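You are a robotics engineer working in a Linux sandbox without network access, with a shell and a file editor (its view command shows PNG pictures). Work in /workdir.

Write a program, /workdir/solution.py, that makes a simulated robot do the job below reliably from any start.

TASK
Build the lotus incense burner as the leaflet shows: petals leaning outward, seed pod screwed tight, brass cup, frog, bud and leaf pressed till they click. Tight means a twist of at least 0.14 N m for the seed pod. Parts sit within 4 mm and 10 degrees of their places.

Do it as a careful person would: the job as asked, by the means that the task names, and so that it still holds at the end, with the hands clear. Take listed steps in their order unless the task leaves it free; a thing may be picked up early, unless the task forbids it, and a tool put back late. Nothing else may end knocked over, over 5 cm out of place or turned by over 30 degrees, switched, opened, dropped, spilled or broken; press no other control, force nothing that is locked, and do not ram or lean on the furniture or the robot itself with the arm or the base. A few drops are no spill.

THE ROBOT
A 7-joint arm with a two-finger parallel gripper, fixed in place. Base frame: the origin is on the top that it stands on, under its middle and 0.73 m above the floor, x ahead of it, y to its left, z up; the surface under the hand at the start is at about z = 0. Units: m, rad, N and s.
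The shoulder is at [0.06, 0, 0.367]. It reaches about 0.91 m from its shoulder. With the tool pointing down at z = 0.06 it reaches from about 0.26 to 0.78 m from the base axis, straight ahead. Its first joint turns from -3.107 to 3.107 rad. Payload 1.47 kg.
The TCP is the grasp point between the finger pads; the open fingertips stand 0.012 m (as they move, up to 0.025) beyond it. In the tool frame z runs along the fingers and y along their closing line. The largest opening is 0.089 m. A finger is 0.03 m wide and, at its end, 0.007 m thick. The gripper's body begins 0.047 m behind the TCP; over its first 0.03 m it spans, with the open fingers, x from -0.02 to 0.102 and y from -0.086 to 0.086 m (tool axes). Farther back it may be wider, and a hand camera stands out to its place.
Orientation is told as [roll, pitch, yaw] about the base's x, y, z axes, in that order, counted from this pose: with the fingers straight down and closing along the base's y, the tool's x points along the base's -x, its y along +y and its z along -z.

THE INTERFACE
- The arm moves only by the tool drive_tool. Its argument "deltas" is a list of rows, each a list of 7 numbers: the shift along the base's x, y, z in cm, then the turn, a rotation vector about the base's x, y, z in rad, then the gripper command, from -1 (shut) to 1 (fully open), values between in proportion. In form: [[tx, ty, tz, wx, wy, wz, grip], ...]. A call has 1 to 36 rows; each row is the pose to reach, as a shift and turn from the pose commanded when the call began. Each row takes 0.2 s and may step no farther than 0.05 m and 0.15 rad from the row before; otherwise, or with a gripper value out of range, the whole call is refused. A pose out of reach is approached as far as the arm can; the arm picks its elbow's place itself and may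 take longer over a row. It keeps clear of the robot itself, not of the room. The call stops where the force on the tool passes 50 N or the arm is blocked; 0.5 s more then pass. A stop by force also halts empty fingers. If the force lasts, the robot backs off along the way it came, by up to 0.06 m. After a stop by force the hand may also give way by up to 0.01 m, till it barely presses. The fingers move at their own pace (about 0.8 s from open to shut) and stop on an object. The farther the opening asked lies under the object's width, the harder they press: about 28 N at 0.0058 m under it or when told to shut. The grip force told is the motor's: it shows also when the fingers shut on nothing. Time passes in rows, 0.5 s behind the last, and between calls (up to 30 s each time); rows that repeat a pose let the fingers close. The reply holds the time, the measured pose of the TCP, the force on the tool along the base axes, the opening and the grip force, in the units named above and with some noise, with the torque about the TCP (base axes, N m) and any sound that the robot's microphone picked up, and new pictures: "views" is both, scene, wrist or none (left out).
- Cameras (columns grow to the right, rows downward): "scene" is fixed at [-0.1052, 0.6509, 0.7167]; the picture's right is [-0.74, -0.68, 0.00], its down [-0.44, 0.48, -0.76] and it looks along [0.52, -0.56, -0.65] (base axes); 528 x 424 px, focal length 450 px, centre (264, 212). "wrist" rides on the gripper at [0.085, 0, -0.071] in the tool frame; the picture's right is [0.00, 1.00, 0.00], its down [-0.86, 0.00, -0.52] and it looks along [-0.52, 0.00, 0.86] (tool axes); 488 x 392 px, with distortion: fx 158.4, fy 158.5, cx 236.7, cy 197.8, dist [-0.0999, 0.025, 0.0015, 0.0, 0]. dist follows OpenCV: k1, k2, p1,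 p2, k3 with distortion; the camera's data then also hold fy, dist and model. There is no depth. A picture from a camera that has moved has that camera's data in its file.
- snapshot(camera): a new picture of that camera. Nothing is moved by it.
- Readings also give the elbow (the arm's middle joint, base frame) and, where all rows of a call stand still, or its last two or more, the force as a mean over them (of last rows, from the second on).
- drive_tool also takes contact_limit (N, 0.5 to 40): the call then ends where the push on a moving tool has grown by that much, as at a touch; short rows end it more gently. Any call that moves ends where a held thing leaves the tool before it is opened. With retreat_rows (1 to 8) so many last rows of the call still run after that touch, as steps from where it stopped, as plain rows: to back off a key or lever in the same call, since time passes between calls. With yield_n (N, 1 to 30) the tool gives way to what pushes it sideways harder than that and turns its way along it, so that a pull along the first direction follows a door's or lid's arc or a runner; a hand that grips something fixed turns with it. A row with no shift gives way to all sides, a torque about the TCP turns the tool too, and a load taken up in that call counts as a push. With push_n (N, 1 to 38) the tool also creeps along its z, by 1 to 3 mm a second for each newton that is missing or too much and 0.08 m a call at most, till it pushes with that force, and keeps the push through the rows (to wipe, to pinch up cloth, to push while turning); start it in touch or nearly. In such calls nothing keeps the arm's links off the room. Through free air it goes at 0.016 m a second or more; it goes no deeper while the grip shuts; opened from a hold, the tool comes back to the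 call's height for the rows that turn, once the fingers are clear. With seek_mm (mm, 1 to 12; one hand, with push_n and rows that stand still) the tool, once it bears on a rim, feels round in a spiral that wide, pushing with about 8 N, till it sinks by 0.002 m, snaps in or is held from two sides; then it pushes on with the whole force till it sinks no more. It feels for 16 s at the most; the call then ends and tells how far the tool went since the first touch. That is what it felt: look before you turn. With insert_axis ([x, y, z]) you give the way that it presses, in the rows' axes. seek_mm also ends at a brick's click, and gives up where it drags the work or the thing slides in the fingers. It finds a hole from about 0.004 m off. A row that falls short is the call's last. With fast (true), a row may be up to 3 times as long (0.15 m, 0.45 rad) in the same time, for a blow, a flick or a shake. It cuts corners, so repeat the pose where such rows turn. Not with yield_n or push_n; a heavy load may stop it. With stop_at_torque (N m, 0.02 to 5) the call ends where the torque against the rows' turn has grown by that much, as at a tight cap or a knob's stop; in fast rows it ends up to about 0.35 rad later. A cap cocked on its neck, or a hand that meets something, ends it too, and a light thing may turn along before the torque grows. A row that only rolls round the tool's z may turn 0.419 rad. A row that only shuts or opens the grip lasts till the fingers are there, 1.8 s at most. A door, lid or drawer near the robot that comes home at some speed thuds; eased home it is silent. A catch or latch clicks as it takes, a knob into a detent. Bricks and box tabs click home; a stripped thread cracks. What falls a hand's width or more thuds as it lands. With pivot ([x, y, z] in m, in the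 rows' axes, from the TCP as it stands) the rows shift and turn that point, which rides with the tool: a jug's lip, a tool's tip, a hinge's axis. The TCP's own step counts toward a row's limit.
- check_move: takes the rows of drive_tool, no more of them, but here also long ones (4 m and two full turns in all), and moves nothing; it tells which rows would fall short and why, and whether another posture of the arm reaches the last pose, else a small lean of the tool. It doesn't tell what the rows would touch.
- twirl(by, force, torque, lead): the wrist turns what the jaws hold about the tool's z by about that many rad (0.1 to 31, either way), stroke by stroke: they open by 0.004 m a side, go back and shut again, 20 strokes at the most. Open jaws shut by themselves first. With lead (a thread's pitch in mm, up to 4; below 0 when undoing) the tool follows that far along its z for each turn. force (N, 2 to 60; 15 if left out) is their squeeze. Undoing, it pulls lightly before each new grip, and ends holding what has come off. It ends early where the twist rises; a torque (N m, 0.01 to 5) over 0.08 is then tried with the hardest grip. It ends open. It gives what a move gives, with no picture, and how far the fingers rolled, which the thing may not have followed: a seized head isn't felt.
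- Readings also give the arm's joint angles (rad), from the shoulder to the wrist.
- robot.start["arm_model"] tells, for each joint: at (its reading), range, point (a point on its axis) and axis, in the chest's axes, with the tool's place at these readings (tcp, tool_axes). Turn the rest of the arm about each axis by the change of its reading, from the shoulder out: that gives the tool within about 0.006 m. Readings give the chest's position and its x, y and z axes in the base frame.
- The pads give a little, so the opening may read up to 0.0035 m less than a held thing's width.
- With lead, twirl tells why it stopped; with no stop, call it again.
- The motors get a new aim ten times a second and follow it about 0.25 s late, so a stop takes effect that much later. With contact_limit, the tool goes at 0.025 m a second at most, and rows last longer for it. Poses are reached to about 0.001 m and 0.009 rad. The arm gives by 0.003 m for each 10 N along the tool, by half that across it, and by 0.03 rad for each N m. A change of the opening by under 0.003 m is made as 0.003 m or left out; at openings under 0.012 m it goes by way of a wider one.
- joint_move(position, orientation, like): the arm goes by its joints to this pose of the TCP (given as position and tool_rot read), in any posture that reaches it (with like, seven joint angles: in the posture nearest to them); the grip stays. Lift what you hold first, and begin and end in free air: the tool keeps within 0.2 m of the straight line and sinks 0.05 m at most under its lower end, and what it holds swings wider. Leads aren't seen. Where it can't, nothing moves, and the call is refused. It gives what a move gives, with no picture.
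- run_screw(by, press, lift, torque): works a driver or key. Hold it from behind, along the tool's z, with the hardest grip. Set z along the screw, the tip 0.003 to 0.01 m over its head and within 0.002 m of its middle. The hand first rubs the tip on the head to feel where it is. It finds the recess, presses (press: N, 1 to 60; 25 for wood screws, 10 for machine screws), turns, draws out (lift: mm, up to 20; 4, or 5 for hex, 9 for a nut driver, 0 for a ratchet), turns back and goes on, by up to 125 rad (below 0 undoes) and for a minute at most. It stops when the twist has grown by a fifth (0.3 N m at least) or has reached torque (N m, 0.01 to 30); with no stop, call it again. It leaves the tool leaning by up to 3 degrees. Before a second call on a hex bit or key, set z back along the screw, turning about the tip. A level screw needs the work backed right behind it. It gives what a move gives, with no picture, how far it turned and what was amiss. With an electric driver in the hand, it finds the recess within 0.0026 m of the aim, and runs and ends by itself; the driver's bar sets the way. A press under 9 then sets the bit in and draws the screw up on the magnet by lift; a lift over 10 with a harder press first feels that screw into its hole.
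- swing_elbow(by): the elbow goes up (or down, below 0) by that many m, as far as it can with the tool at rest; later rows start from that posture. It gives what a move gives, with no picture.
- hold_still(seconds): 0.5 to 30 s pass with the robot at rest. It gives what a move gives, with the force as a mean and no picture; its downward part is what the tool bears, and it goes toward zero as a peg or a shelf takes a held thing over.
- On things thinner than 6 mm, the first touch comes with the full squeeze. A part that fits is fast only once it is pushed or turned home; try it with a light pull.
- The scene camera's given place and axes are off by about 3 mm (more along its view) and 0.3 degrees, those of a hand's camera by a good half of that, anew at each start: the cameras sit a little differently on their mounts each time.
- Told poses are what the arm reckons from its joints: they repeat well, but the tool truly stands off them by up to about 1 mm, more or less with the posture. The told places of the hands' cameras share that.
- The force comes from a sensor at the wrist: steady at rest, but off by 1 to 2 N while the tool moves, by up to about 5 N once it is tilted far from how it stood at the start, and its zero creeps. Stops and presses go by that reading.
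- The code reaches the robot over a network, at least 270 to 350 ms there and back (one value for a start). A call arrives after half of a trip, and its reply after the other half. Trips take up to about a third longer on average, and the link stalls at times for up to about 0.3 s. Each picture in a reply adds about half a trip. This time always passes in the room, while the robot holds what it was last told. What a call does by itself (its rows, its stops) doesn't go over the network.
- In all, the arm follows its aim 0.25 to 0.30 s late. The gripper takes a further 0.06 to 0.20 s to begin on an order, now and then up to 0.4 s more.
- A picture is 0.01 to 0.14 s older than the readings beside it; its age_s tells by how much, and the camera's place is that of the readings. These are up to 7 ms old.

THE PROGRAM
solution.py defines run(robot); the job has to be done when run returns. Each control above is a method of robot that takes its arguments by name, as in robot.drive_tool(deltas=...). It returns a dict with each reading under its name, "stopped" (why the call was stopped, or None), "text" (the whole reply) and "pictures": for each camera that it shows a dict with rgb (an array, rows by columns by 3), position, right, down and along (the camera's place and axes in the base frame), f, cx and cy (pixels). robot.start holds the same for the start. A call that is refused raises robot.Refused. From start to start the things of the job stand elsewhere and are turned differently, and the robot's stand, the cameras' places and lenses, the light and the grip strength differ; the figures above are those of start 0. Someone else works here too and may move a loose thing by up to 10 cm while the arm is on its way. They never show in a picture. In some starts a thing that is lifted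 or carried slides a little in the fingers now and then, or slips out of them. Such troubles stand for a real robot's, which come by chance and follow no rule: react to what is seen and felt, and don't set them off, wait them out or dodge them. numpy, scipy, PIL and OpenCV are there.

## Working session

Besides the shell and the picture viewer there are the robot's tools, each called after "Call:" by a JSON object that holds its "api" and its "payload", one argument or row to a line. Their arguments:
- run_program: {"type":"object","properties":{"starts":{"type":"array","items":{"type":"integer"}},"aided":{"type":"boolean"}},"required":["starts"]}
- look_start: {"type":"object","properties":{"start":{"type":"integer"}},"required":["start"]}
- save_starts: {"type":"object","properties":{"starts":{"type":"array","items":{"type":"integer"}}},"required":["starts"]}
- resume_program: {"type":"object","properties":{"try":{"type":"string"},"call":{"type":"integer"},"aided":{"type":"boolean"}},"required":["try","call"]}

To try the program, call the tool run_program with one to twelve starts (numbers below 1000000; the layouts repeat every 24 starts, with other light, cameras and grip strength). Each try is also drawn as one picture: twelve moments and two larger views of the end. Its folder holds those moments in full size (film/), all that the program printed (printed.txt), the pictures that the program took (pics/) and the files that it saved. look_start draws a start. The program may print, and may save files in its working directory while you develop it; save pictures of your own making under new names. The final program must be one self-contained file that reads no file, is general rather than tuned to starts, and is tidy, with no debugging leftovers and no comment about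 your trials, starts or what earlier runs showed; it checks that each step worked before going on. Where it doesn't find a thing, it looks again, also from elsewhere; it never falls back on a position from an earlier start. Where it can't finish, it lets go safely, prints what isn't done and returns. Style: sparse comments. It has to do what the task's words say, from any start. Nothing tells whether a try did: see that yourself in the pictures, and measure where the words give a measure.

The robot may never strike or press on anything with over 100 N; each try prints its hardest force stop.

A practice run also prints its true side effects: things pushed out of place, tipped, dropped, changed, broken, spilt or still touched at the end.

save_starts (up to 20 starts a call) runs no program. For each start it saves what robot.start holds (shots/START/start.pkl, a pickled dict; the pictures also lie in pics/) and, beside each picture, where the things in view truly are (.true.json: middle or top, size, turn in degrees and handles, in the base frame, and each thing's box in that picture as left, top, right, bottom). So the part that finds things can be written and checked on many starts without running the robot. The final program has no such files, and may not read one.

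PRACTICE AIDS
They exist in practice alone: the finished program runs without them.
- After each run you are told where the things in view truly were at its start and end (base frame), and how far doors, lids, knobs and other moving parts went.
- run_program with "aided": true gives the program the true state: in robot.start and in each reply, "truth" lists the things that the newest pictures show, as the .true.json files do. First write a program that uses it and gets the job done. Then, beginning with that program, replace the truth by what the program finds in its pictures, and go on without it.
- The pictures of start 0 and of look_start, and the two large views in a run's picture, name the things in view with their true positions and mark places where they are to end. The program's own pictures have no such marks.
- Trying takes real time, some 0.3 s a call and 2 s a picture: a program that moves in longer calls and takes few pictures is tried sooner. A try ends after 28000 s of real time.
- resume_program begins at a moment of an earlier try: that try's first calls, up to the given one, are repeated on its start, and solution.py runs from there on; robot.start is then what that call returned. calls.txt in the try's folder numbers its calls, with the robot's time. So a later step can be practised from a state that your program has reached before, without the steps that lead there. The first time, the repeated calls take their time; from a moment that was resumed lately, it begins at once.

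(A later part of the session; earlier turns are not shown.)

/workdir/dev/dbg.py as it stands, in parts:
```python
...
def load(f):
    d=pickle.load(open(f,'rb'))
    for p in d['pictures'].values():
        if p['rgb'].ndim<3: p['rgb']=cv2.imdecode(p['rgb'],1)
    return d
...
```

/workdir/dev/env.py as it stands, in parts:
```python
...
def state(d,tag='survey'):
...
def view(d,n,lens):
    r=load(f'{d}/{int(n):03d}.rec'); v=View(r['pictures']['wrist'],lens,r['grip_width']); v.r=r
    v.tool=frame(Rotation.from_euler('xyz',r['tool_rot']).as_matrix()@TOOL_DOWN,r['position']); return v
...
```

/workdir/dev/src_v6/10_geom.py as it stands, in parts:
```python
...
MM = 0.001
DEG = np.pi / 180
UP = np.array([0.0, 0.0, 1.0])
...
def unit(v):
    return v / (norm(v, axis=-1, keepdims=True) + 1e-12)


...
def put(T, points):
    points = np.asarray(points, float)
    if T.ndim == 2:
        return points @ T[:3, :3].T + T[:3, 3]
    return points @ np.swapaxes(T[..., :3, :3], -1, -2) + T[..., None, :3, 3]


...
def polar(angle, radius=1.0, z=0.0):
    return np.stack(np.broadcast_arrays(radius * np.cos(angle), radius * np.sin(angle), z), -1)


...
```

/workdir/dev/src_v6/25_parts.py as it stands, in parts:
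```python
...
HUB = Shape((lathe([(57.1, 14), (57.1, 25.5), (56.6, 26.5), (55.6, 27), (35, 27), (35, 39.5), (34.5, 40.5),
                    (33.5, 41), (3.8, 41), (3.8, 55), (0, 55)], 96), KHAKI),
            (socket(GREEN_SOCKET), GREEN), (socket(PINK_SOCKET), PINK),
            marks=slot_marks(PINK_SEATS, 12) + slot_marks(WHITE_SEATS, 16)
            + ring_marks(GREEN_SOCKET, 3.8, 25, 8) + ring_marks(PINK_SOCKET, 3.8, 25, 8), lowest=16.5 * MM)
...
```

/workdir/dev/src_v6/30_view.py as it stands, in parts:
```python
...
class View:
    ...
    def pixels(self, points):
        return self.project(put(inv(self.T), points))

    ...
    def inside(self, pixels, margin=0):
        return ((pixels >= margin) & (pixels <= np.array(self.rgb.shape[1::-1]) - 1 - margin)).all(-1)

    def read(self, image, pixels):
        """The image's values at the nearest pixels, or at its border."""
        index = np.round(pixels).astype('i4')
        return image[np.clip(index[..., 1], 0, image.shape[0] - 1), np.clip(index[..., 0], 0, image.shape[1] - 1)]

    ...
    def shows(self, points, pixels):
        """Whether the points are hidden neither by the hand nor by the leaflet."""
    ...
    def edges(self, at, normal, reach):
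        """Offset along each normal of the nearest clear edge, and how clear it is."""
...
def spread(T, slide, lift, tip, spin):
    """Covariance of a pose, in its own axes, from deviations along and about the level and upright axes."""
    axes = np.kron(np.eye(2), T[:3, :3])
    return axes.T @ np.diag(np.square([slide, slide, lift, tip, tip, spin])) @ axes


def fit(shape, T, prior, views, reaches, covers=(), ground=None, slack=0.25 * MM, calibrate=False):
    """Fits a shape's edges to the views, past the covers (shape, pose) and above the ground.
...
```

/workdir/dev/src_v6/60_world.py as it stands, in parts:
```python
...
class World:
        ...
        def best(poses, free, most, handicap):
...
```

View /workdir/runs/030_start74/film.png

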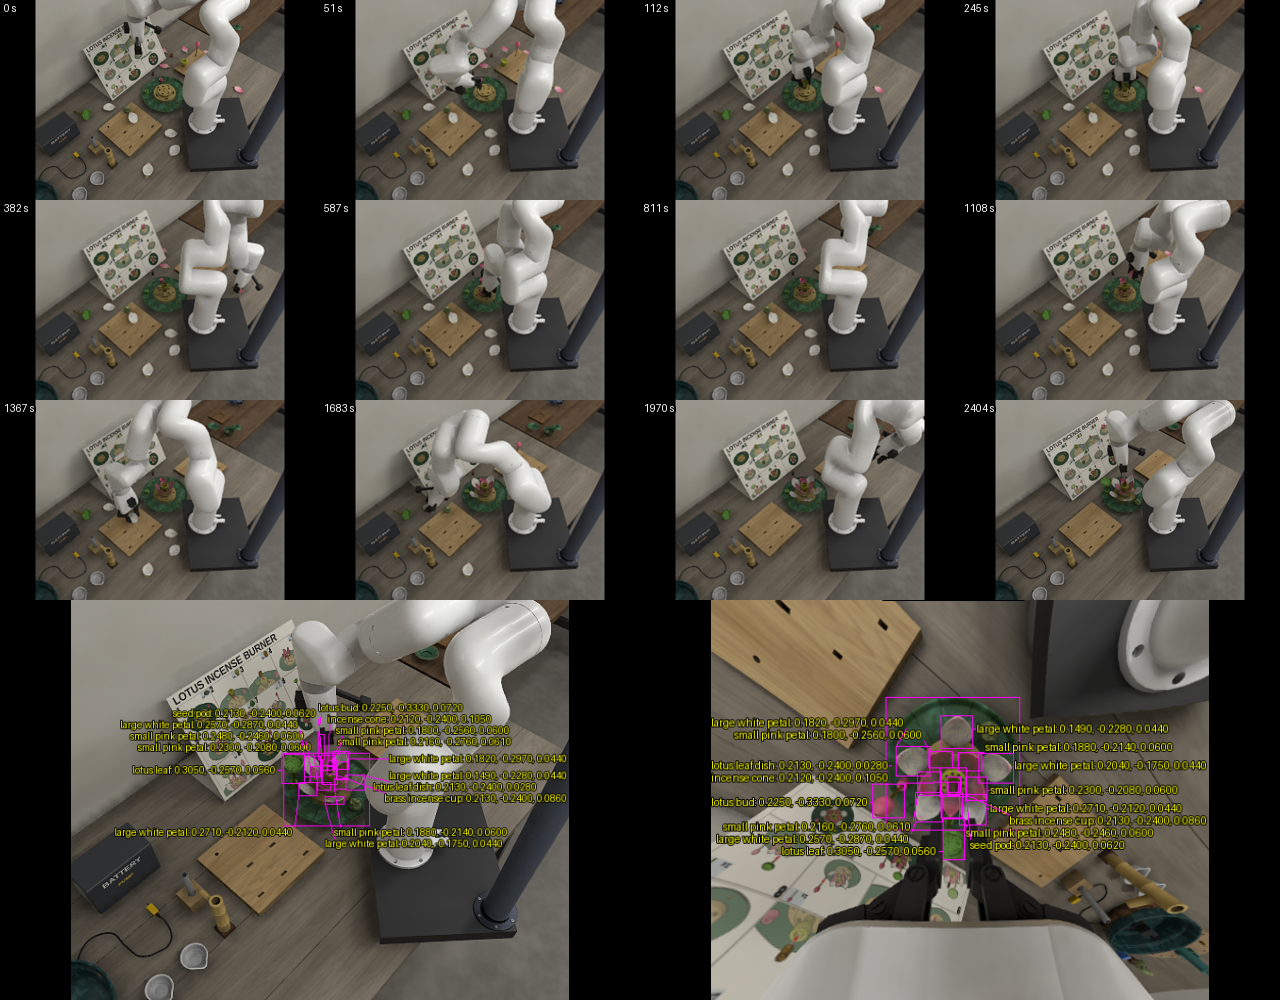

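```bash
cd /workdir; sed -n '/TICK white petal #302/,$p' runs/030_start73/log.txt | head -5; awk '/ frog /{f=1} f' runs/030_start73/log.txt | cut -c1-130 | head -50; echo; awk '/ frog /{f=1} f' runs/030_start74/log.txt | cut -c1-130 | head -90
```

```text
#300 c752 t1700 frog 475,5,20 t1 y133 m0.83 v2
  plan 0.5 dish 238,-51,13 t0 y139 lean 1 0 pad 4,-0,21  in 1s
  held #303 w34.0 s0.23 3.9,0.7,20.6 -0,-2,1
! #306 c778 advance the dish or rack is not where it was
  replan 2.1 dish 239,-53,12 t0 y139 lean None 3 pad 4,0,20  in 0s
! #307 c787 advance the robot refuses (it found no way there; nothing moved)
  replan 3.4 dish 239,-53,12 t0 y139 lean None 2 pad 4,1,21  in 0s
! #308 c793 advance the robot refuses (it found no way there; nothing moved)
  replan 5.5 dish 239,-53,12 t0 y139 lean None 2 pad 4,1,20  in 0s
! #309 c798 advance the robot refuses (it found no way there; nothing moved)
  replan 3.9 spot 450,155,22 t0 y-80 lean None 1 pad 4,1,21  in 7s
   #311 h80.3 0.6,-1.2 r -0.0,-1.9,0.0 s67 f72 F 0,0,-0 
   #312 h22.1 0.0,0.3 r 0.1,0.3,0.1 s62 f72 F 0,-0,-0 
#316 c819 t1856 frog 451,154,19 t2 y-81 m0.84 v2
  plan 1.4 dish 239,-53,12 t0 y139 lean 9 8 pad -10,0,22  out 1s
  held #319 w34.0 s0.71 -9.7,0.9,21.8 0,-2,-4
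! #322 c844 advance the dish or rack is not where it was
  replan 5.6 spot 451,155,22 t0 y160 lean None 9 pad -10,1,22  out 7s
   #324 h80.8 1.3,0.6 r 0.2,-0.4,-0.0 s71 f85 F 0,0,-1 
   #325 h21.6 -0.4,0.2 r 0.1,0.3,-0.0 s66 f85 F 1,-0,-0 
#329 c858 t1946 frog 451,154,19 t1 y167 m0.85 v2
  plan 3.4 dish 239,-52,12 t0 y139 lean 8 8 pad -10,-0,22  out 1s
  held #332 w33.7 s0.50 -9.9,0.2,21.2 -1,0,2
! #335 c882 advance the dish or rack is not where it was
  replan 4.5 dish 240,-55,12 t0 y139 lean None 8 pad -11,-0,21  out 0s
! #339 c899 advance the dish or rack is not where it was
  replan 6.9 dish 240,-52,12 t0 y139 lean None 7 pad -11,0,22  out 0s
! #340 c900 advance no free way for the arm
  replan 9.4 dish 240,-52,12 t0 y139 lean None 7 pad -11,0,21  out 29s
! #341 c901 advance no free way for the arm
  replan 11.9 dish 240,-52,12 t0 y139 lean None 7 pad -11,0,21  out 27s
! #342 c902 advance no free way for the arm
  replan 14.2 spot 451,156,22 t0 y120 lean None 7 pad -11,0,21  out 26s
   #344 h81.1 1.3,0.7 r 0.1,0.0,-0.1 s70 f85 F 1,-0,-1 
   #345 h21.5 -0.3,0.2 r -0.1,0.3,0.0 s62 f85 F 1,-0,-0 
#349 c916 t2160 frog 452,156,19 t2 y122 m0.82 v2
  plan 12.0 dish 240,-52,12 t0 y139 lean 6 7 pad 0,-0,22  in 61s
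  held #352 w33.7 s0.19 -0.2,0.7,21.8 -3,-2,1
! #352 c930 advance the robot refuses (it found no way there; nothing moved)
  replan 13.0 dish 240,-52,12 t0 y139 lean None 9 pad -0,0,21  in 26s
! #353 c935 advance the robot refuses (it found no way there; nothing moved)
  replan 14.8 spot 451,156,22 t0 y80 lean None 9 pad -0,1,22  in 27s
   #355 h79.7 0.1,-0.1 r 0.1,-0.8,0.1 s59 f85 F 1,-0,-0 
   #356 h21.8 -0.3,-0.1 r 0.2,0.2,0.0 s56 f85 F 0,0,-0 
#360 c957 t2328 frog 451,155,20 t1 y78 m0.84 v2
  plan 15.0 spot 451,156,22 t0 y80 lean 7 8 pad -4,0,20  in 59s
  held #363 w33.7 s0.52 -4.0,0.8,19.3 -1,0,4
   #364 h80.2 0.0,0.7 r 0.3,-0.1,-4.4 s62 f85 F 0,-1,-1 
   #365 h22.5 0.3,0.5 r 0.2,0.4,0.1 s64 f85 F 0,-0,-0 
#369 c982 t2405 frog 452,156,20 t3 y79 m0.80 v2

#309 c811 t1862 frog 405,-136,20 t2 y137 m0.86 v2
  plan 0.8 dish 151,-176,12 t0 y134 lean 9 8 pad -11,0,20  out 1s
  held #312 w34.0 s0.41 -11.4,0.9,20.1 -2,-1,3
! #315 c835 advance the dish or rack is not where it was
  replan 3.6 spot -77,-395,22 t0 y0 lean None 10 pad -10,1,20  out 6s
   #317 h80.1 -0.5,-0.3 r 0.3,-0.2,0.0 s69 f89 F 0,-0,-0 
   #318 h22.0 0.9,0.7 r -0.1,-0.3,0.1 s69 f89 F 0,-0,-0 
#322 c849 t1971 frog -79,-396,20 t1 y1 m0.85 v2
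  plan 1.2 dish 152,-177,12 t0 y134 lean 1 0 pad 4,0,22  in 1s
  held #325 w34.0 s0.32 3.3,0.5,20.8 -1,-3,2
! #325 c866 advance the robot refuses (it found no way there; nothing moved)
  replan 4.9 spot -77,-395,22 t0 y0 lean None 3 pad 4,2,20  in 6s
! #326 c873 advance the robot refuses (it found no way there; nothing moved)
  replan 3.0 dish 152,-177,12 t0 y134 lean None 4 pad 4,1,20  in 0s
   #328 h79.9 0.0,2.0 r 0.0,0.2,0.6 s47 f93 F 0,-1,-0 
   #329 h30.8 0.9,0.1 r 0.1,0.3,0.1 s45 f0 F -0,-1,-0 
   #330 h11.0 -0.5,-0.7 r -0.1,0.1,0.2 s27 f0 F 0,-1,-0 
   #331 h8.3 0.4,0.8 r -0.1,0.0,-0.3 s19 f0 F -0,-0,-0 L3
   #332 h11.4 -0.0,0.4 r -0.1,0.1,-0.3 s25 f0 F 0,-1,-1 
   #333 h8.8 0.1,0.4 r -0.0,0.0,0.2 s22 f0 F -0,-1,0 L3
   #334 h11.1 -0.1,0.3 r -0.1,0.1,0.1 s28 f0 F 0,-1,-0 
   #335 h9.7 -0.0,-0.9 r -0.0,0.0,0.2 s25 f0 F 0,-1,0 L3
   #336 h11.6 -0.3,-0.9 r -0.1,0.1,0.1 s31 f0 F 0,-1,-0 
   #337 h8.2 0.0,0.9 r 0.1,-0.2,0.1 s20 f0 F -0,-0,-0 L3
   #338 h11.3 -0.8,0.3 r 0.0,-0.1,0.1 s28 f0 F 0,-1,-1 
   #339 h8.3 0.8,0.4 r 0.2,-0.0,-0.4 s23 f0 F 0,-1,-0 L3
   #340 h11.0 1.2,0.5 r 0.2,-0.1,-0.4 s28 f0 F 0,-1,-0 
   #341 h9.6 -1.0,-1.3 r 0.2,-0.0,0.1 s25 f0 F 0,-1,0 L3
   #342 h11.3 -1.0,-1.2 r 0.2,-0.1,0.1 s32 f0 F 0,-1,-0 
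   #343 h6.3 0.8,1.9 r -0.5,-0.0,0.1 s32 f0 F 0,-1,-0 L3
   #344 h1.4 0.9,1.9 r -0.5,-0.1,0.1 s0 f0 F -1,-1,1 L5
  seated #347 s0.70 m0.79/0.80 0.4,-0.3,-0.5 r -0.8,-0.0,-1.0
#348 c913 t2117 frog 153,-177,11 t1 y133 m0.79 v2
  down #349 lean 10 part 0.8,-0.0,0.1 r -1.5,-0.3,-2.2
    press 3 152.6,-181.3,42.1 F 0,-1,1
    press 14 152.7,-181.5,41.9 F 0,-1,2
     heard: snap
    press 26 152.4,-181.5,40.9 F -0,-1,3
TICK frog #349 c924 t2147
#352 c928 t2154 bud 15,-503,3 t6 y-138 m0.80 v2
  plan 0.1 dish 226,-334,10 t0 y-46 lean 6 0 pad 0,-0,14  out 1s
  held #355 w25.7 s0.90 -0.4,0.9,14.4 1,-0,1
   #356 h80.0 1.7,0.4 r 0.8,-0.4 s67 f89 F 0,-1,-0 
   #357 h36.5 -0.1,0.1 r -0.1,0.2 s79 f86 F 0,-0,-0 
   #358 h18.3 -0.6,0.1 r -0.0,0.3 s79 f86 F 0,-1,-0 
   #359 h1.8 1.2,-0.6 r 0.1,-0.5 s76 f82 F 0,-1,0 L3
   #360 h1.8 1.4,-0.8 r -0.0,-0.4 s75 f83 F 0,-1,0 L5
  seated #363 s0.93 m0.62/0.61 -0.2,0.2,0.6 r 0.2,0.4,0.5
#364 c953 t2208 bud 225,-333,10 t0 y-46 m0.62 v2
  down #365 lean 0 part -0.2,0.6,1.2 r 0.4,0.3,0.0
    press 3 224.9,-333.1,134.1 F 0,-1,0
     heard: snap
    press 14 227.0,-337.7,133.1 F 0,-0,1
TICK bud #365 c963 t2232
#368 c968 t2243 leaf 678,-160,3 t75 y154 m0.83 v2
  plan 2.4 dish 305,-257,9 t0 y-47 lean 61 15 pad -8,0,16  out 1s
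  confirm #370 -0.3,0.3,0.9
  held #371 w52.9 s0.91 -7.5,1.1,15.6 0,-1,-1
   #372 h80.4 1.1,-0.4 r 1.3,-0.7 s92 f83 F 0,-1,-1 
   #373 h36.2 -0.8,-0.3 r 0.5,0.5 s89 f78 F 0,-1,-0 
   #374 h18.3 0.8,-0.3 r -0.8,0.2 s85 f86 F 0,-0,-1 
   #375 h1.7 0.7,0.5 r -0.1,-0.6 s76 f91 F 0,-1,1 L3
   #376 h1.7 0.9,0.4 r -0.1,-0.6 s76 f91 F 0,-1,1 L5
  seated #379 s0.71 m0.64/0.61 0.1,0.4,2.9 r 1.0,-0.5,-0.1
#380 c996 t2306 leaf 305,-257,13 t1 y-46 m0.64 v2
  down #381 lean 0 part -0.4,2.3,3.0 r 2.3,-0.4,-0.5
    press 3 303.6,-257.3,102.2 F -0,-0,0
     heard: snap
    press 14 308.0,-257.8,101.0 F -1,-0,2
TICK leaf #381 c1007 t2331
#384 c1011 t2338 incense cone 269,-389,1 t1 y-41 m0.89 v2
  plan 1.4 dish 213,-241,88 t0 y-46 lean 8 8 pad 0,0,23  in 1s
  held #387 w11.9 s0.87 -0.5,1.1,22.7 0,-1,0
   #388 h80.2 1.5,1.2 r 0.8,-0.6 s83 f97 F 0,-1,0 
   #389 h29.3 -0.1,-0.8 r -0.5,0.1 s80 f92 F 0,-1,-0 
   #390 h11.1 0.3,0.3 r -0.1,0.4 s81 f87 F 0,-1,-0 
   #391 h8.6 -0.3,-0.6 r -0.5,0.8 s73 f86 F 0,-1,0 L3
   #392 h10.8 -0.2,-0.3 r 0.1,0.2 s79 f85 F 0,-1,-0 
   #393 h8.2 -0.2,-0.8 r -1.0,0.5 s80 f89 F 0,-0,0 L3
   #394 h10.6 0.2,-0.4 r -0.4,0.0 s82 f91 F 0,-1,-0 
   #395 h7.4 1.0,0.5 r 0.4,-0.9 s84 f86 F 1,-0,-0 L3
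   #396 h10.5 -0.0,-0.5 r -0.1,-0.3 s80 f89 F 0,-1,0 
   #397 h8.4 -0.5,0.8 r 0.5,-0.5 s85 f96 F 0,-1,0 L3
   #398 h10.2 -0.5,0.6 r 0.2,0.1 s78 f91 F 0,-1,-0 
   #399 h0.4 1.8,0.8 r 0.6,-0.4 s96 f87 F 0,-0,0 L3
   #400 h0.4 2.0,0.9 r 0.6,-0.4 s95 f88 F 0,-0,0 L5
  seated #401 s0.75 m0.62/0.89 0.3,-0.2,0.4 r 1.2,0.7,0.2
TICK incense cone #401 c1045 t2404
DONE
end 2403.6 cpu 211 mem 359
```

```bash
cd /workdir; cat dev/pics.py dev/obs.py dev/mid.py dev/zoom.py dev/dbg.py; python dev/pics.py runs/030_start73 306 322 335 339 340 352
```

```text
exec(open('dev/env.py').read())
d=sys.argv[1]; ims=[]
for n in sys.argv[2:]:
    r=load(f'{d}/{int(n):03d}.rec'); im=np.clip(r['pictures']['wrist']['rgb']*(125/r['light']),0,255).astype('u1').copy(); cv2.putText(im,n,(2,12),0,.5,(255,255,0),1); ims.append(im[:330])
show(ims,3 if len(ims)!=4 else 2)
exec(open('dev/env.py').read())
# usage: obs.py RUN n.. : zoom on the held part with its fitted outline (red) and the site's opening (cyan)
ims=[]
for a in sys.argv[1:]:
    if not a.isdigit(): d=glob.glob('runs/'+a.replace('/','_start'))[0]; O=pickle.load(open(d+'/obs.pkl','rb')); continue
    n=int(a); r=load(f'{d}/{n:03d}.rec'); L=Lens(); L.light,L.correction=r['light'],r['corr']; v=view(d,n,L)
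    name,T,S=O[n][:3]; sh=BYNAME[name].shape; P=sh.outline(v,T)[0][::2]; w=.008 if 'white' in name else .006
    im=overlay(v,[(v.pixels(put(T,P)),(255,0,0)),(v.pixels(put(S,lattice((-.003,.003),(-w,w),[0]))),(0,255,255))],int(os.environ.get('N',240)),int(os.environ.get('PAD',22))); cv2.putText(im,a,(2,12),0,.45,(255,255,0),1); ims.append(im)
show(ims,min(len(ims),int(os.environ.get('C',6))))
exec(open('dev/env.py').read())
# mid.py RUN/START n.. : crops about the fingertips
ims=[]; N=int(os.environ.get('N',250)); H=int(os.environ.get('H',55))
for a in sys.argv[1:]:
    if '/' in a: d='runs/'+a.replace('/','_start'); continue
    r=load(f'{d}/{int(a):03d}.rec'); L=Lens(); L.light,L.correction=r['light'],r['corr']; v=view(d,a,L)
    c=v.pixels(put(v.tool,(0,0,.02))); k=N/2/H; M=np.array([[k,0,N/2-k*c[0]],[0,k,N/2-k*c[1]]])
    im=cv2.warpAffine(np.clip(v.rgb*(150/L.light),0,255).astype('u1'),M,(N,N),flags=cv2.INTER_CUBIC); cv2.putText(im,f'{a} w{r["grip_width"]*1000:.0f}',(2,12),0,.45,(255,255,0),1); ims.append(im)
show(ims,min(len(ims),int(os.environ.get('C',6))))
exec(open('dev/env.py').read())
# zoom.py RUN/START x,y,z half_mm n n ... : crops about a world point (mm)
ims=[]; N=int(os.environ.get('N',200))
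for a in sys.argv[1:]:
    if '/' in a: d='runs/'+a.replace('/','_start'); continue
    if ',' in a: *P,R=np.array(a.split(','),float)*MM; P=np.array(P); continue
    r=load(f'{d}/{int(a):03d}.rec'); L=Lens(); L.light,L.correction=r['light'],r['corr']; v=view(d,a,L)
    c=v.pixels(P); h=R*v.focal[0]/norm(P-v.T[:3,3]); k=N/2/h; M=np.array([[k,0,N/2-k*c[0]],[0,k,N/2-k*c[1]]])
    im=cv2.warpAffine(np.clip(v.rgb*(140/L.light),0,255).astype('u1'),M,(N,N),flags=cv2.INTER_CUBIC); cv2.putText(im,a,(2,12),0,.45,(255,255,0),1); ims.append(im)
show(ims,min(len(ims),int(os.environ.get('C',8))))
import pickle, time
np.set_printoptions(precision=2, suppress=True, linewidth=170)
def extra(r): return [l[:230] for l in r['text'].split('\n') if not l.startswith(('t:','position','tool_rot','contact_f','torque','grip_w','grasp_f','joint','elbow','chest','truth'))]
def brief(tag,r): print(tag,'p',r['position'],'F',r['contact_force'],'T',r['torque'],'w',r['grip_width'],extra(r))
def keep(r,name,**kw):
    d={k:v for k,v in r.items() if k not in('text','pictures')}; d.update(kw)
    d['pictures']={c:{**p,'rgb':cv2.imencode('.png',p['rgb'])[1]} for c,p in r['pictures'].items()}
    pickle.dump(d,open(name+'.rec','wb'))
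def load(f):
    d=pickle.load(open(f,'rb'))
    for p in d['pictures'].values():
        if p['rgb'].ndim<3: p['rgb']=cv2.imdecode(p['rgb'],1)
    return d
KINDS={'small pink petal':PINK_PETAL,'large white petal':WHITE_PETAL,'seed pod':POD,'brass incense cup':CUP,'incense cone':CONE,'burner frog':FROG,'lotus bud':BUD,'lotus leaf':LEAF}
def overlay(v,sets,N=260,pad=8):
    allp=np.vstack([s[0] for s in sets]); lo=np.maximum(allp.min(0)-pad,0); hi=np.minimum(allp.max(0)+pad,v.rgb.shape[1::-1])
    c=(lo+hi)/2; half=max((hi-lo).max()/2,10); k=N/(2*half)
    M=np.array([[k,0,N/2-k*c[0]],[0,k,N/2-k*c[1]]])
    im=cv2.warpAffine(np.clip(v.rgb*(125/v.lens.light),0,255).astype('u1'),M,(N,N),flags=cv2.INTER_CUBIC)
    for uv,col in sets:
        for p in uv@M[:,:2].T+M[:,2]: cv2.circle(im,tuple(int(round(x*16)) for x in np.clip(p,-1e4,1e4)),14,col,-1,cv2.LINE_AA,4)
    return im
def over(v,shape,T,N=260,text='',pad=8):
    P=shape.outline(v,T)[0]
    im=overlay(v,[(v.pixels(put(T,P if len(P) else shape.points[::9])),(255,0,0))],N,pad); cv2.putText(im,text,(2,12),0,.42,(255,255,0),1); return im
```

View /workdir/view/a.png

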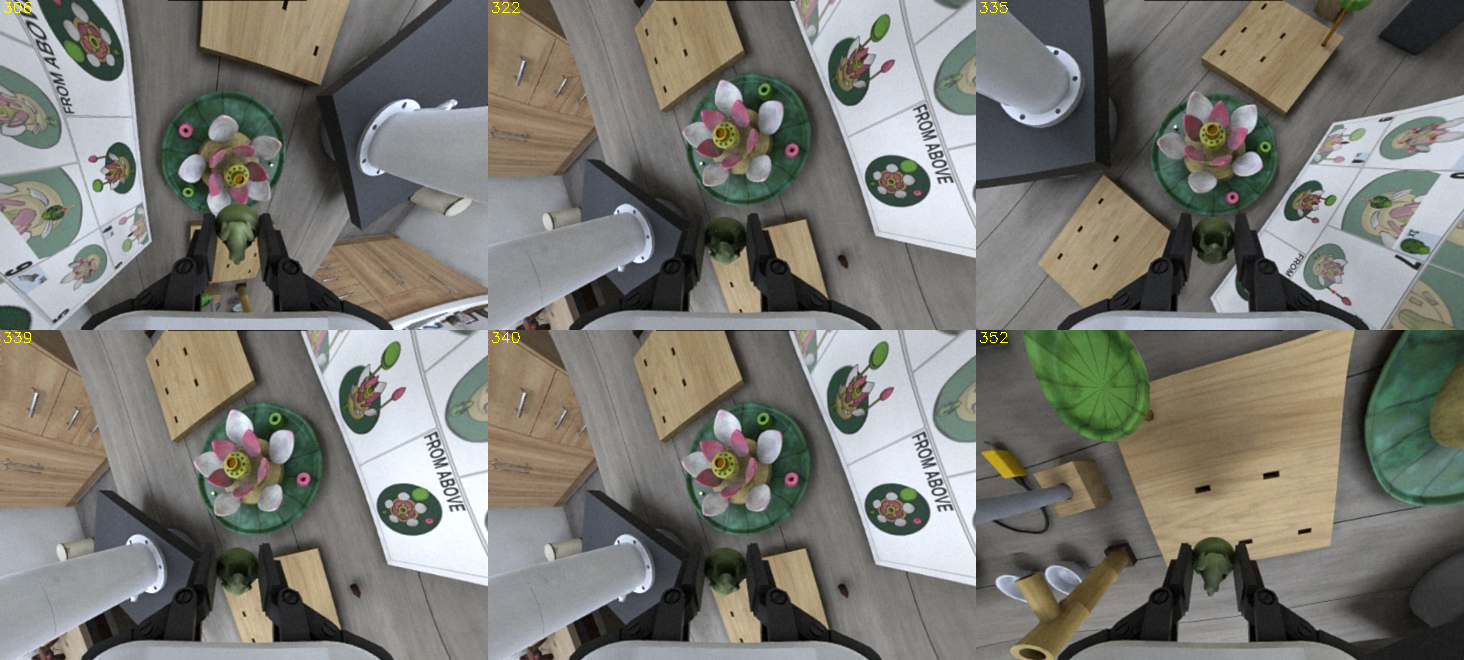

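```bash
cd /workdir; python dev/pics.py runs/030_start73 304 320 333; cp view/a.png view/b.png; python dev/pics.py runs/030_start74 328 329 330; python -c "
import cv2,numpy as np
cv2.imwrite('view/a.png',np.vstack([cv2.imread('view/b.png'),cv2.imread('view/a.png')]))"; for s in 76 77 75; do awk '/ frog /{f=1} f' runs/030_start$s/log.txt | awk '/TICK/{exit} 1' | grep -v "^#\|plan\|held" | cut -c1-100 | tail -22; echo; done
```

```text
! #428 c994 advance the dish or rack is not where it was
! #432 c1004 advance the dish or rack is not where it was
   #434 h80.0 0.5,-1.6 r 0.1,-0.4,-0.2 s66 f88 F 0,1,-1 
   #435 h22.3 -0.6,0.4 r -0.0,0.2,0.2 s60 f88 F -0,1,-1 
! #445 c1038 advance the dish or rack is not where it was
! #449 c1047 advance the dish or rack is not where it was
! #453 c1056 advance the dish or rack is not where it was
   #455 h80.0 0.5,-0.8 r -0.2,0.5,0.3 s63 f71 F 0,0,-1 
   #456 h21.9 -0.4,0.8 r -0.2,-0.2,-0.3 s59 f71 F -0,0,-1 
  confirm #461 0.6,-1.0,0.6
  confirm #462 0.1,-0.3,1.0
   #464 h82.4 -2.9,1.8 r -1.6,2.0,2.8 s85 f77 F -0,1,-1 
   #465 h28.9 -1.9,-0.4 r 0.1,-0.1,-0.3 s76 f73 F -0,1,-1 
   #466 h11.9 -0.0,0.0 r 0.3,0.2,-0.4 s71 f67 F -0,1,-1 
   #467 h6.4 -1.0,-0.4 r -0.2,-0.0,0.3 s75 f82 F 1,1,0 L3
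   #468 h0.6 -1.6,-0.6 r 0.1,1.0,0.3 s71 f84 F 1,1,1 L5
  seated #471 s0.72 m0.77/0.78 0.5,-0.4,0.3 r -1.3,1.0,-0.9
  down #473 lean 0 part 0.8,-0.5,0.3 r -1.6,-0.3,-1.3
    press 3 201.9,266.4,43.2 F -1,1,1
    press 14 202.0,267.1,43.3 F -1,0,5
     heard: snap
    press 26 202.0,266.3,42.2 F -1,-1,2

! #307 c780 advance the dish or rack is not where it was
   #309 h80.0 1.1,0.7 r -0.1,-0.8,-0.1 s59 f85 F -1,-0,0 
   #310 h21.5 -0.7,-0.3 r -0.2,0.6,-0.1 s54 f85 F -1,-0,0 
! #320 c812 advance the dish or rack is not where it was
! #324 c821 advance the dish or rack is not where it was
! #328 c830 advance the dish or rack is not where it was
! #332 c840 advance the dish or rack is not where it was
   #334 h79.4 0.4,0.0 r -0.1,-0.1,0.1 s69 f85 F -1,-0,0 
   #335 h22.5 -0.0,0.1 r -0.0,-0.7,0.1 s68 f85 F -1,-0,1 
! #345 c878 advance the dish or rack is not where it was
   #347 h80.1 0.3,-0.6 r -0.0,0.2,0.2 s43 f78 F -1,-0,0 
   #348 h30.1 -0.4,0.5 r 0.1,0.1,-0.4 s51 f0 F -1,-0,0 
   #349 h11.6 0.2,0.2 r 0.0,0.1,0.1 s31 f0 F -1,-0,0 
   #350 h6.3 0.2,-0.1 r 0.0,0.1,0.1 s21 f0 F -1,-1,1 L3
   #351 h0.5 0.1,0.5 r 0.0,0.1,0.1 s25 f0 F -1,-0,2 L5
  seated #354 s0.59 m0.70/0.70 -0.4,0.1,2.0 r 0.4,-0.1,-3.2
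  down #356 lean 0 part -0.1,-0.8,0.9 r -0.7,0.1,-4.5
    press 3 231.6,181.7,43.8 F -1,-0,1
     heard: snap
    press 14 231.5,181.8,43.1 F -1,-0,1

   #710 h21.0 0.6,0.3 r 0.8,0.4,-0.0 s65 f35 F -0,0,1 
   #718 h78.7 -0.1,1.1 r 2.0,0.2,-0.0 s62 f35 F -0,-0,1 
   #719 h22.3 -0.2,-0.1 r 0.1,-0.3,0.1 s66 f35 F -0,0,1 
   #727 h79.6 -0.7,1.0 r 2.7,1.0,-1.4 s65 f35 F -0,0,0 
   #728 h21.8 0.6,0.5 r 1.2,0.4,0.2 s69 f35 F -0,-0,1 
   #736 h79.2 -0.7,0.3 r 2.4,1.1,-1.6 s63 f35 F -0,0,1 
   #737 h22.0 -0.1,0.4 r 0.9,0.3,-0.2 s72 f35 F 0,0,1 
   #745 h79.5 -0.2,0.6 r 2.5,0.9,-0.3 s64 f35 F -0,0,0 
   #746 h21.9 -0.2,0.6 r 0.6,0.2,0.2 s66 f35 F 0,0,1 
   #754 h78.6 -0.2,0.2 r 1.9,1.8,0.2 s65 f35 F 0,0,0 
   #755 h21.6 -0.9,0.5 r 1.1,0.1,0.3 s64 f35 F 0,-0,1 
   #763 h79.5 -0.7,-0.1 r 1.4,1.0,-2.5 s62 f35 F 0,0,0 
   #764 h22.2 0.3,0.1 r 0.6,0.5,-0.1 s63 f35 F 0,0,1 
   #772 h80.9 -0.8,0.1 r 1.7,2.7,-0.2 s63 f35 F 0,0,0 
   #773 h21.7 0.1,0.1 r 0.4,-0.1,-0.2 s59 f35 F 0,0,1 
   #781 h80.2 -0.3,0.5 r 1.9,1.2,-1.1 s67 f35 F 0,0,0 
   #782 h22.0 0.1,0.2 r 1.1,0.0,-0.1 s69 f35 F 0,0,0 
   #790 h80.1 -0.6,0.5 r 1.4,2.5,0.1 s64 f35 F 0,0,0 
   #791 h21.4 -0.3,-0.2 r -0.4,-0.2,0.2 s60 f35 F 0,0,1 
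   #799 h79.9 -1.0,0.2 r 2.0,1.4,-1.8 s63 f35 F 0,0,0 
   #800 h22.6 0.5,0.7 r 1.6,0.2,-0.3 s74 f35 F 0,0,1 
end 5295.6 cpu 1915 mem 354
```

View /workdir/view/a.png

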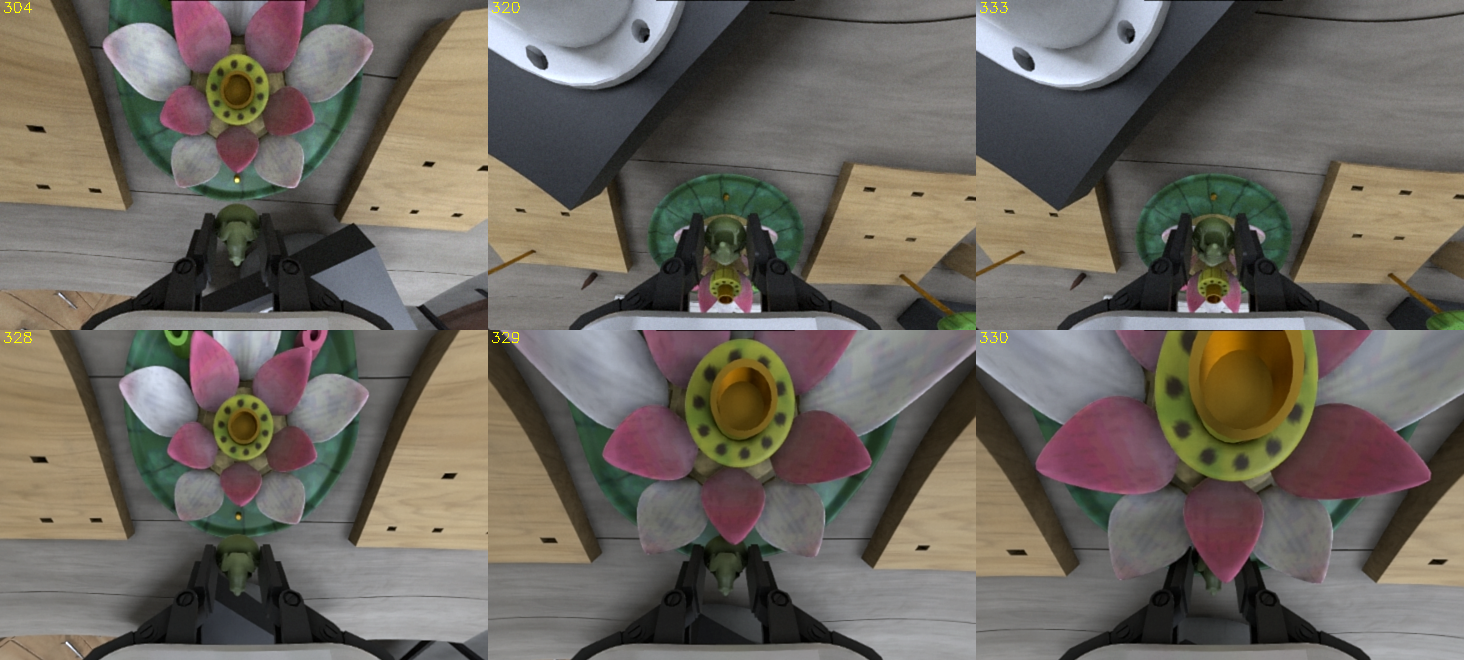

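```bash
cd /workdir; export OMP_NUM_THREADS=1; cat > /tmp/rim.py <<'E'
exec(open('dev/env.py').read())
ang=np.arange(0,360,2)*DEG; rows=[]
for s in (72,73,74,75,76,77):
    d=f'runs/030_start{s}'; W,K=state(d)
    for n in range(16):
        v=view(d,n,W.lens); P=put(W.dish.T,polar(ang,.120,.014)); at=v.pixels(P)
        if norm(v.T[:3,3]-W.dish.T[:3,3])>.42: continue
        T,vis,sup=fit(HUB,W.dish.T,spread(W.dish.T,1*MM,1*MM,.002,.006),[v],(2,1.5),slack=.02*MM)
        if sup<.6: continue
        P=put(T,polar(ang,.120,.014)); at=v.pixels(P); tan=v.pixels(put(T,polar(ang+.001,.120,.014)))-at
        nrm=unit(tan[:,::-1]*(1,-1)); dr=v.pixels(put(T,polar(ang,.121,.014)))-at; nrm*=np.sign((nrm*dr).sum(1))[:,None]
        dz=v.pixels(P+MM*UP)-at
        off,cl=v.edges(at,nrm,3); ok=v.shows(P,at)&v.inside(at,8)&(cl>.5)
        rows+=[np.c_[ang,off,(dr*nrm).sum(1),(dz*nrm).sum(1),0*ang+s][ok]]
R=np.vstack(rows); np.save('/tmp/rim.npy',R); print(len(R))
q=R[:,3]/R[:,2]; e=R[:,1]/R[:,2]
for lo in np.arange(-.8,1.6,.2):
    i=(q>lo)&(q<lo+.2)
    if i.sum()>20: print(f'{lo+.1:.1f}',i.sum(),np.percentile(e[i],(10,30,50,70,90)))
i=q>0.05; c=np.polyfit(q[i],e[i],1); r=e-np.polyval(c,q); print(c)
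print(np.array([np.median(r[i&(R[:,0]>=a*DEG)&(R[:,0]<(a+6)*DEG)]) for a in range(0,360,6)]))
E
python /tmp/rim.py
```

```text
4476
-0.7 188 [-3.44 -2.8  -2.25 -1.55 -0.71]
-0.5 132 [-2.56 -1.94 -1.53 -1.1  -0.6 ]
-0.3 140 [-2.22 -1.72 -1.32 -1.04 -0.58]
-0.1 239 [-1.81 -1.27 -0.94 -0.62 -0.26]
0.1 870 [-1.45 -0.97 -0.64 -0.32  0.03]
0.3 697 [-2.38 -0.82 -0.36  0.04  0.68]
0.5 522 [-2.69 -0.96 -0.12  0.6   1.5 ]
0.7 469 [-2.63 -0.7   0.18  0.96  2.09]
0.9 649 [-3.17 -0.45  0.6   1.64  3.07]
1.1 85 [-3.65 -0.62  0.84  1.58  2.86]
1.3 96 [-4.33 -1.99 -0.16  1.64  3.15]
1.5 88 [-1.82  0.29  1.63  3.06  4.39]
1.7 149 [-1.18  0.76  2.43  4.5   6.08]
[ 1.63 -1.08]
[ 0.49  0.6   0.66  0.73  0.65  0.12  0.18  0.23  0.1   0.4   0.67  1.05  0.8  -0.3  -0.42 -0.39  0.6   1.48  2.51  2.28  1.26  0.27 -0.95 -0.84 -0.5   0.16  0.62  1.17
  0.78 -1.14 -1.96 -0.35 -0.33 -0.27 -0.96 -0.69 -0.68  0.19 -0.61  0.42 -0.16 -0.1  -2.61  0.14  0.46  0.69  0.84  0.47 -0.09 -0.13  0.31  0.4   0.87  0.25  1.1   1.47
  0.64  0.11  0.16  0.22]
```

```bash
cd /workdir; cat > /tmp/rim2.py <<'E'
import numpy as np
np.set_printoptions(precision=2,suppress=True,linewidth=170)
R=np.load('/tmp/rim.npy'); q=R[:,3]/R[:,2]; e=R[:,1]/R[:,2]; a=R[:,0]; i=q>-.1
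def rob(A,y,w):
    W=w.copy()
    for _ in range(20):
        c=np.linalg.lstsq(A*W[:,None],y*W,rcond=None)[0]; r=y-A@c; W=w/np.sqrt(1+(r*w/.3)**2)
    return c,np.median(abs(r*w)),r
for s in [None,72,73,74,75,76,77]:
    j=i&((R[:,4]==s) if s else True); best=[]
    for k in range(2,20):
        B=np.c_[np.ones(len(a)),np.cos(k*a),np.sin(k*a)]; A=np.c_[B,B*q[:,None]]
        c,m,r=rob(A[j],e[j],R[j,2]); best.append((m,k,c))
    best.sort(key=lambda x:x[0]); print(s,[(round(m,2),k) for m,k,c in best[:4]],best[0][2])
for ks in ((5,9),(5,7),(7,11),(5,11),(3,7),(7,9),(5,12),(9,11),(6,11)):
    B=np.column_stack([np.ones(len(a))]+[f(k*a) for k in ks for f in (np.cos,np.sin)]); A=np.c_[B,B*q[:,None]]; c,m,r=rob(A[i],e[i],R[i,2]); print(ks,round(m,3),c)
E
python /tmp/rim2.py
```

```text
None [(np.float64(0.36), 7), (np.float64(0.38), 14), (np.float64(0.39), 8), (np.float64(0.39), 3)] [-0.76 -0.06  0.04  2.03  0.09  1.15]
72 [(np.float64(0.31), 7), (np.float64(0.32), 4), (np.float64(0.33), 16), (np.float64(0.33), 14)] [-0.97  0.01 -0.19  2.57 -0.    1.78]
73 [(np.float64(0.36), 8), (np.float64(0.37), 7), (np.float64(0.37), 14), (np.float64(0.39), 3)] [-0.91  0.3   0.11  2.17 -1.75  0.02]
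74 [(np.float64(0.35), 2), (np.float64(0.35), 5), (np.float64(0.36), 12), (np.float64(0.36), 15)] [-0.58  0.3  -0.28  0.94 -1.55  0.3 ]
75 [(np.float64(0.27), 7), (np.float64(0.31), 15), (np.float64(0.31), 14), (np.float64(0.32), 2)] [-0.74 -0.02  0.13  2.46  0.27  1.42]
76 [(np.float64(0.37), 7), (np.float64(0.4), 6), (np.float64(0.4), 3), (np.float64(0.41), 15)] [-0.79 -0.3  -0.01  1.93  0.56  1.64]
77 [(np.float64(0.37), 7), (np.float64(0.38), 8), (np.float64(0.38), 9), (np.float64(0.39), 18)] [-0.64 -0.11  0.11  1.56  0.07  0.69]
(5, 9) 0.391 [-0.76 -0.06 -0.04 -0.03  0.01  1.6  -0.28  0.27  0.12 -0.12]
(5, 7) 0.345 [-0.78 -0.04 -0.1  -0.01  0.04  2.12 -0.52  0.29  0.04  1.27]
(7, 11) 0.353 [-0.77 -0.04  0.04 -0.13 -0.03  2.06  0.11  1.16  0.25  0.34]
(5, 11) 0.394 [-0.76 -0.07 -0.02 -0.16 -0.    1.6  -0.2   0.23  0.33  0.15]
(3, 7) 0.347 [-0.79  0.17  0.12 -0.1  -0.    2.11 -0.03 -0.45  0.26  1.3 ]
(7, 9) 0.359 [-0.76 -0.07  0.06 -0.03 -0.03  1.99  0.14  1.15  0.21 -0.16]
(5, 12) 0.394 [-0.75 -0.08 -0.04  0.   -0.09  1.55 -0.15  0.35 -0.22  0.28]
(9, 11) 0.396 [-0.77 -0.05  0.05 -0.2  -0.01  1.62  0.22 -0.22  0.48  0.16]
(6, 11) 0.387 [-0.76 -0.09  0.03 -0.15 -0.01  1.61  0.39 -0.5   0.35  0.17]
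```

```bash
cd /workdir; sed -n '776,800p' runs/030_start73/calls.txt | cut -c1-200; ls runs/030_start73 | grep -v "rec$\|state$"; grep -n "refus" -B6 runs/030_start75/log.txt | cut -c1-120 | sed -n '1,40p'
```

```text
776 1760.2 s joint_move
777 1761.3 s drive_tool
778 1762.9 s drive_tool
779 1766.5 s joint_move
780 1769.1 s joint_move
781 1771.3 s joint_move
782 1772.8 s joint_move
783 1774.5 s joint_move
784 1776.1 s joint_move
785 1777.9 s joint_move
786 1779.3 s joint_move
787 1780.9 s drive_tool
788 1783.9 s drive_tool
789 1785.0 s drive_tool
790 1788.9 s joint_move
791 1790.6 s joint_move
792 1792.0 s joint_move
793 1793.6 s drive_tool
794 1796.7 s drive_tool
795 1797.8 s drive_tool
796 1801.6 s joint_move
797 1803.4 s joint_move
798 1805.3 s drive_tool
799 1808.7 s drive_tool
800 1809.7 s drive_tool
calls.txt
film
film.png
log.txt
obs.pkl
pics
printed.txt
solution.py
331-   #402 h0.2 -0.6,-0.1 r -0.4,0.9,0.1 s71 f93 F 1,-3,-0 L3
332-   #403 h0.2 -0.4,-0.1 r -0.3,0.6,0.1 s67 f89 F 2,-3,-0 L5
333-  seated #406 s0.87 m0.85/0.85 0.4,0.8,1.3 r 0.6,0.7,-1.0
334-#407 c920 t2295 white petal 193,411,21 t1 y3 m0.85 v2
335-  plan -0.6 dish 229,39,27 t0 y-142 lean 7 6 pad 0,-0,16  in 0s
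336-  held #410 w45.4 s0.68 0.0,-0.3,16.1 -0,0,-0
337:! #410 c940 advance the robot refuses (it found no way there; nothing moved)
--
358-   #433 h1.0 0.8,0.1 r 0.1,-0.8,-0.0 s84 f91 F -2,-0,0 L3
359-   #434 h1.0 0.7,-0.0 r -0.0,-0.8,-0.1 s82 f89 F -2,-0,-0 L5
360-  seated #437 s0.89 m0.65/0.64 0.6,0.3,2.2 r 0.4,2.6,-0.0
361-#438 c997 t2471 white petal 196,335,22 t3 y-176 m0.65 v2
362-  plan -0.1 dish 229,39,27 t0 y-142 lean 15 18 pad -10,-0,18  out 0s
363-  held #441 w45.4 s0.75 -10.5,-0.6,17.3 0,-0,1
364:! #441 c1014 advance the robot refuses (it found no way there; nothing moved)
365-     out of reach, approached as far as the arm can: row 9 (row 9: the arm would meet the robot's body; short by 0.0
366-  replan -0.1 dish 229,39,27 t0 y-142 lean None 19 pad -11,-0,17  out 0s
367:! #442 c1017 advance the robot refuses (it found no way there; nothing moved)
368-  replan 2.4 dish 229,39,27 t0 y-142 lean None 19 pad -11,-0,17  out 3s
369:! #443 c1018 advance the robot refuses (it found no way there; nothing moved)
370-  replan 2.8 rack 191,409,20 t0 y-176 lean None 19 pad -11,-0,17  out 2s
371:! #444 c1019 advance the robot refuses (it found no way there; nothing moved)
372-  replan 2.8 dish 311,69,27 t0 y2 lean None 19 pad -11,-0,17  out 2s
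373-! #445 c1020 advance no free way for the arm
374-  replan 2.7 rack 191,409,20 t0 y4 lean None 19 pad -11,-0,17  out 2s
375:! #446 c1021 advance the robot refuses (it found no way there; nothing moved)
--
505-  replan 5.9 spot 201,393,22 t0 y-120 lean None 1 pad 3,0,21  in 5s
506-   #613 h79.8 -0.1,-0.2 r 0.1,-0.8,-0.1 s48 f35 F 0,-1,1 
507-   #614 h21.5 0.1,-0.2 r -0.2,0.4,-0.1 s53 f35 F 0,-1,1 
508-#618 c1447 t3599 frog 201,394,21 t2 y-120 m0.76 v2
509-  plan 2.8 dish 178,65,12 t0 y-178 lean 2 0 pad 4,-0,21  in 1s
510-  held #621 w33.8 s0.54 4.7,0.3,21.0 1,0,-2
511:! #621 c1461 advance the robot refuses (it found no way there; nothing moved)
512-  replan 5.2 dish 178,65,12 t0 y-178 lean None 1 pad 5,0,21  in 0s
513:! #622 c1465 advance the robot refuses (it found no way there; nothing moved)
514-  replan 7.2 dish 178,65,12 t0 y-178 lean None 1 pad 5,0,21  in 23s
515:! #623 c1468 advance the robot refuses (it found no way there; nothing moved)
516-  replan 9.7 dish 178,65,12 t0 y-178 lean None 1 pad 5,0,21  in 27s
517:! #624 c1469 advance the robot refuses (it found no way there; nothing moved)
```

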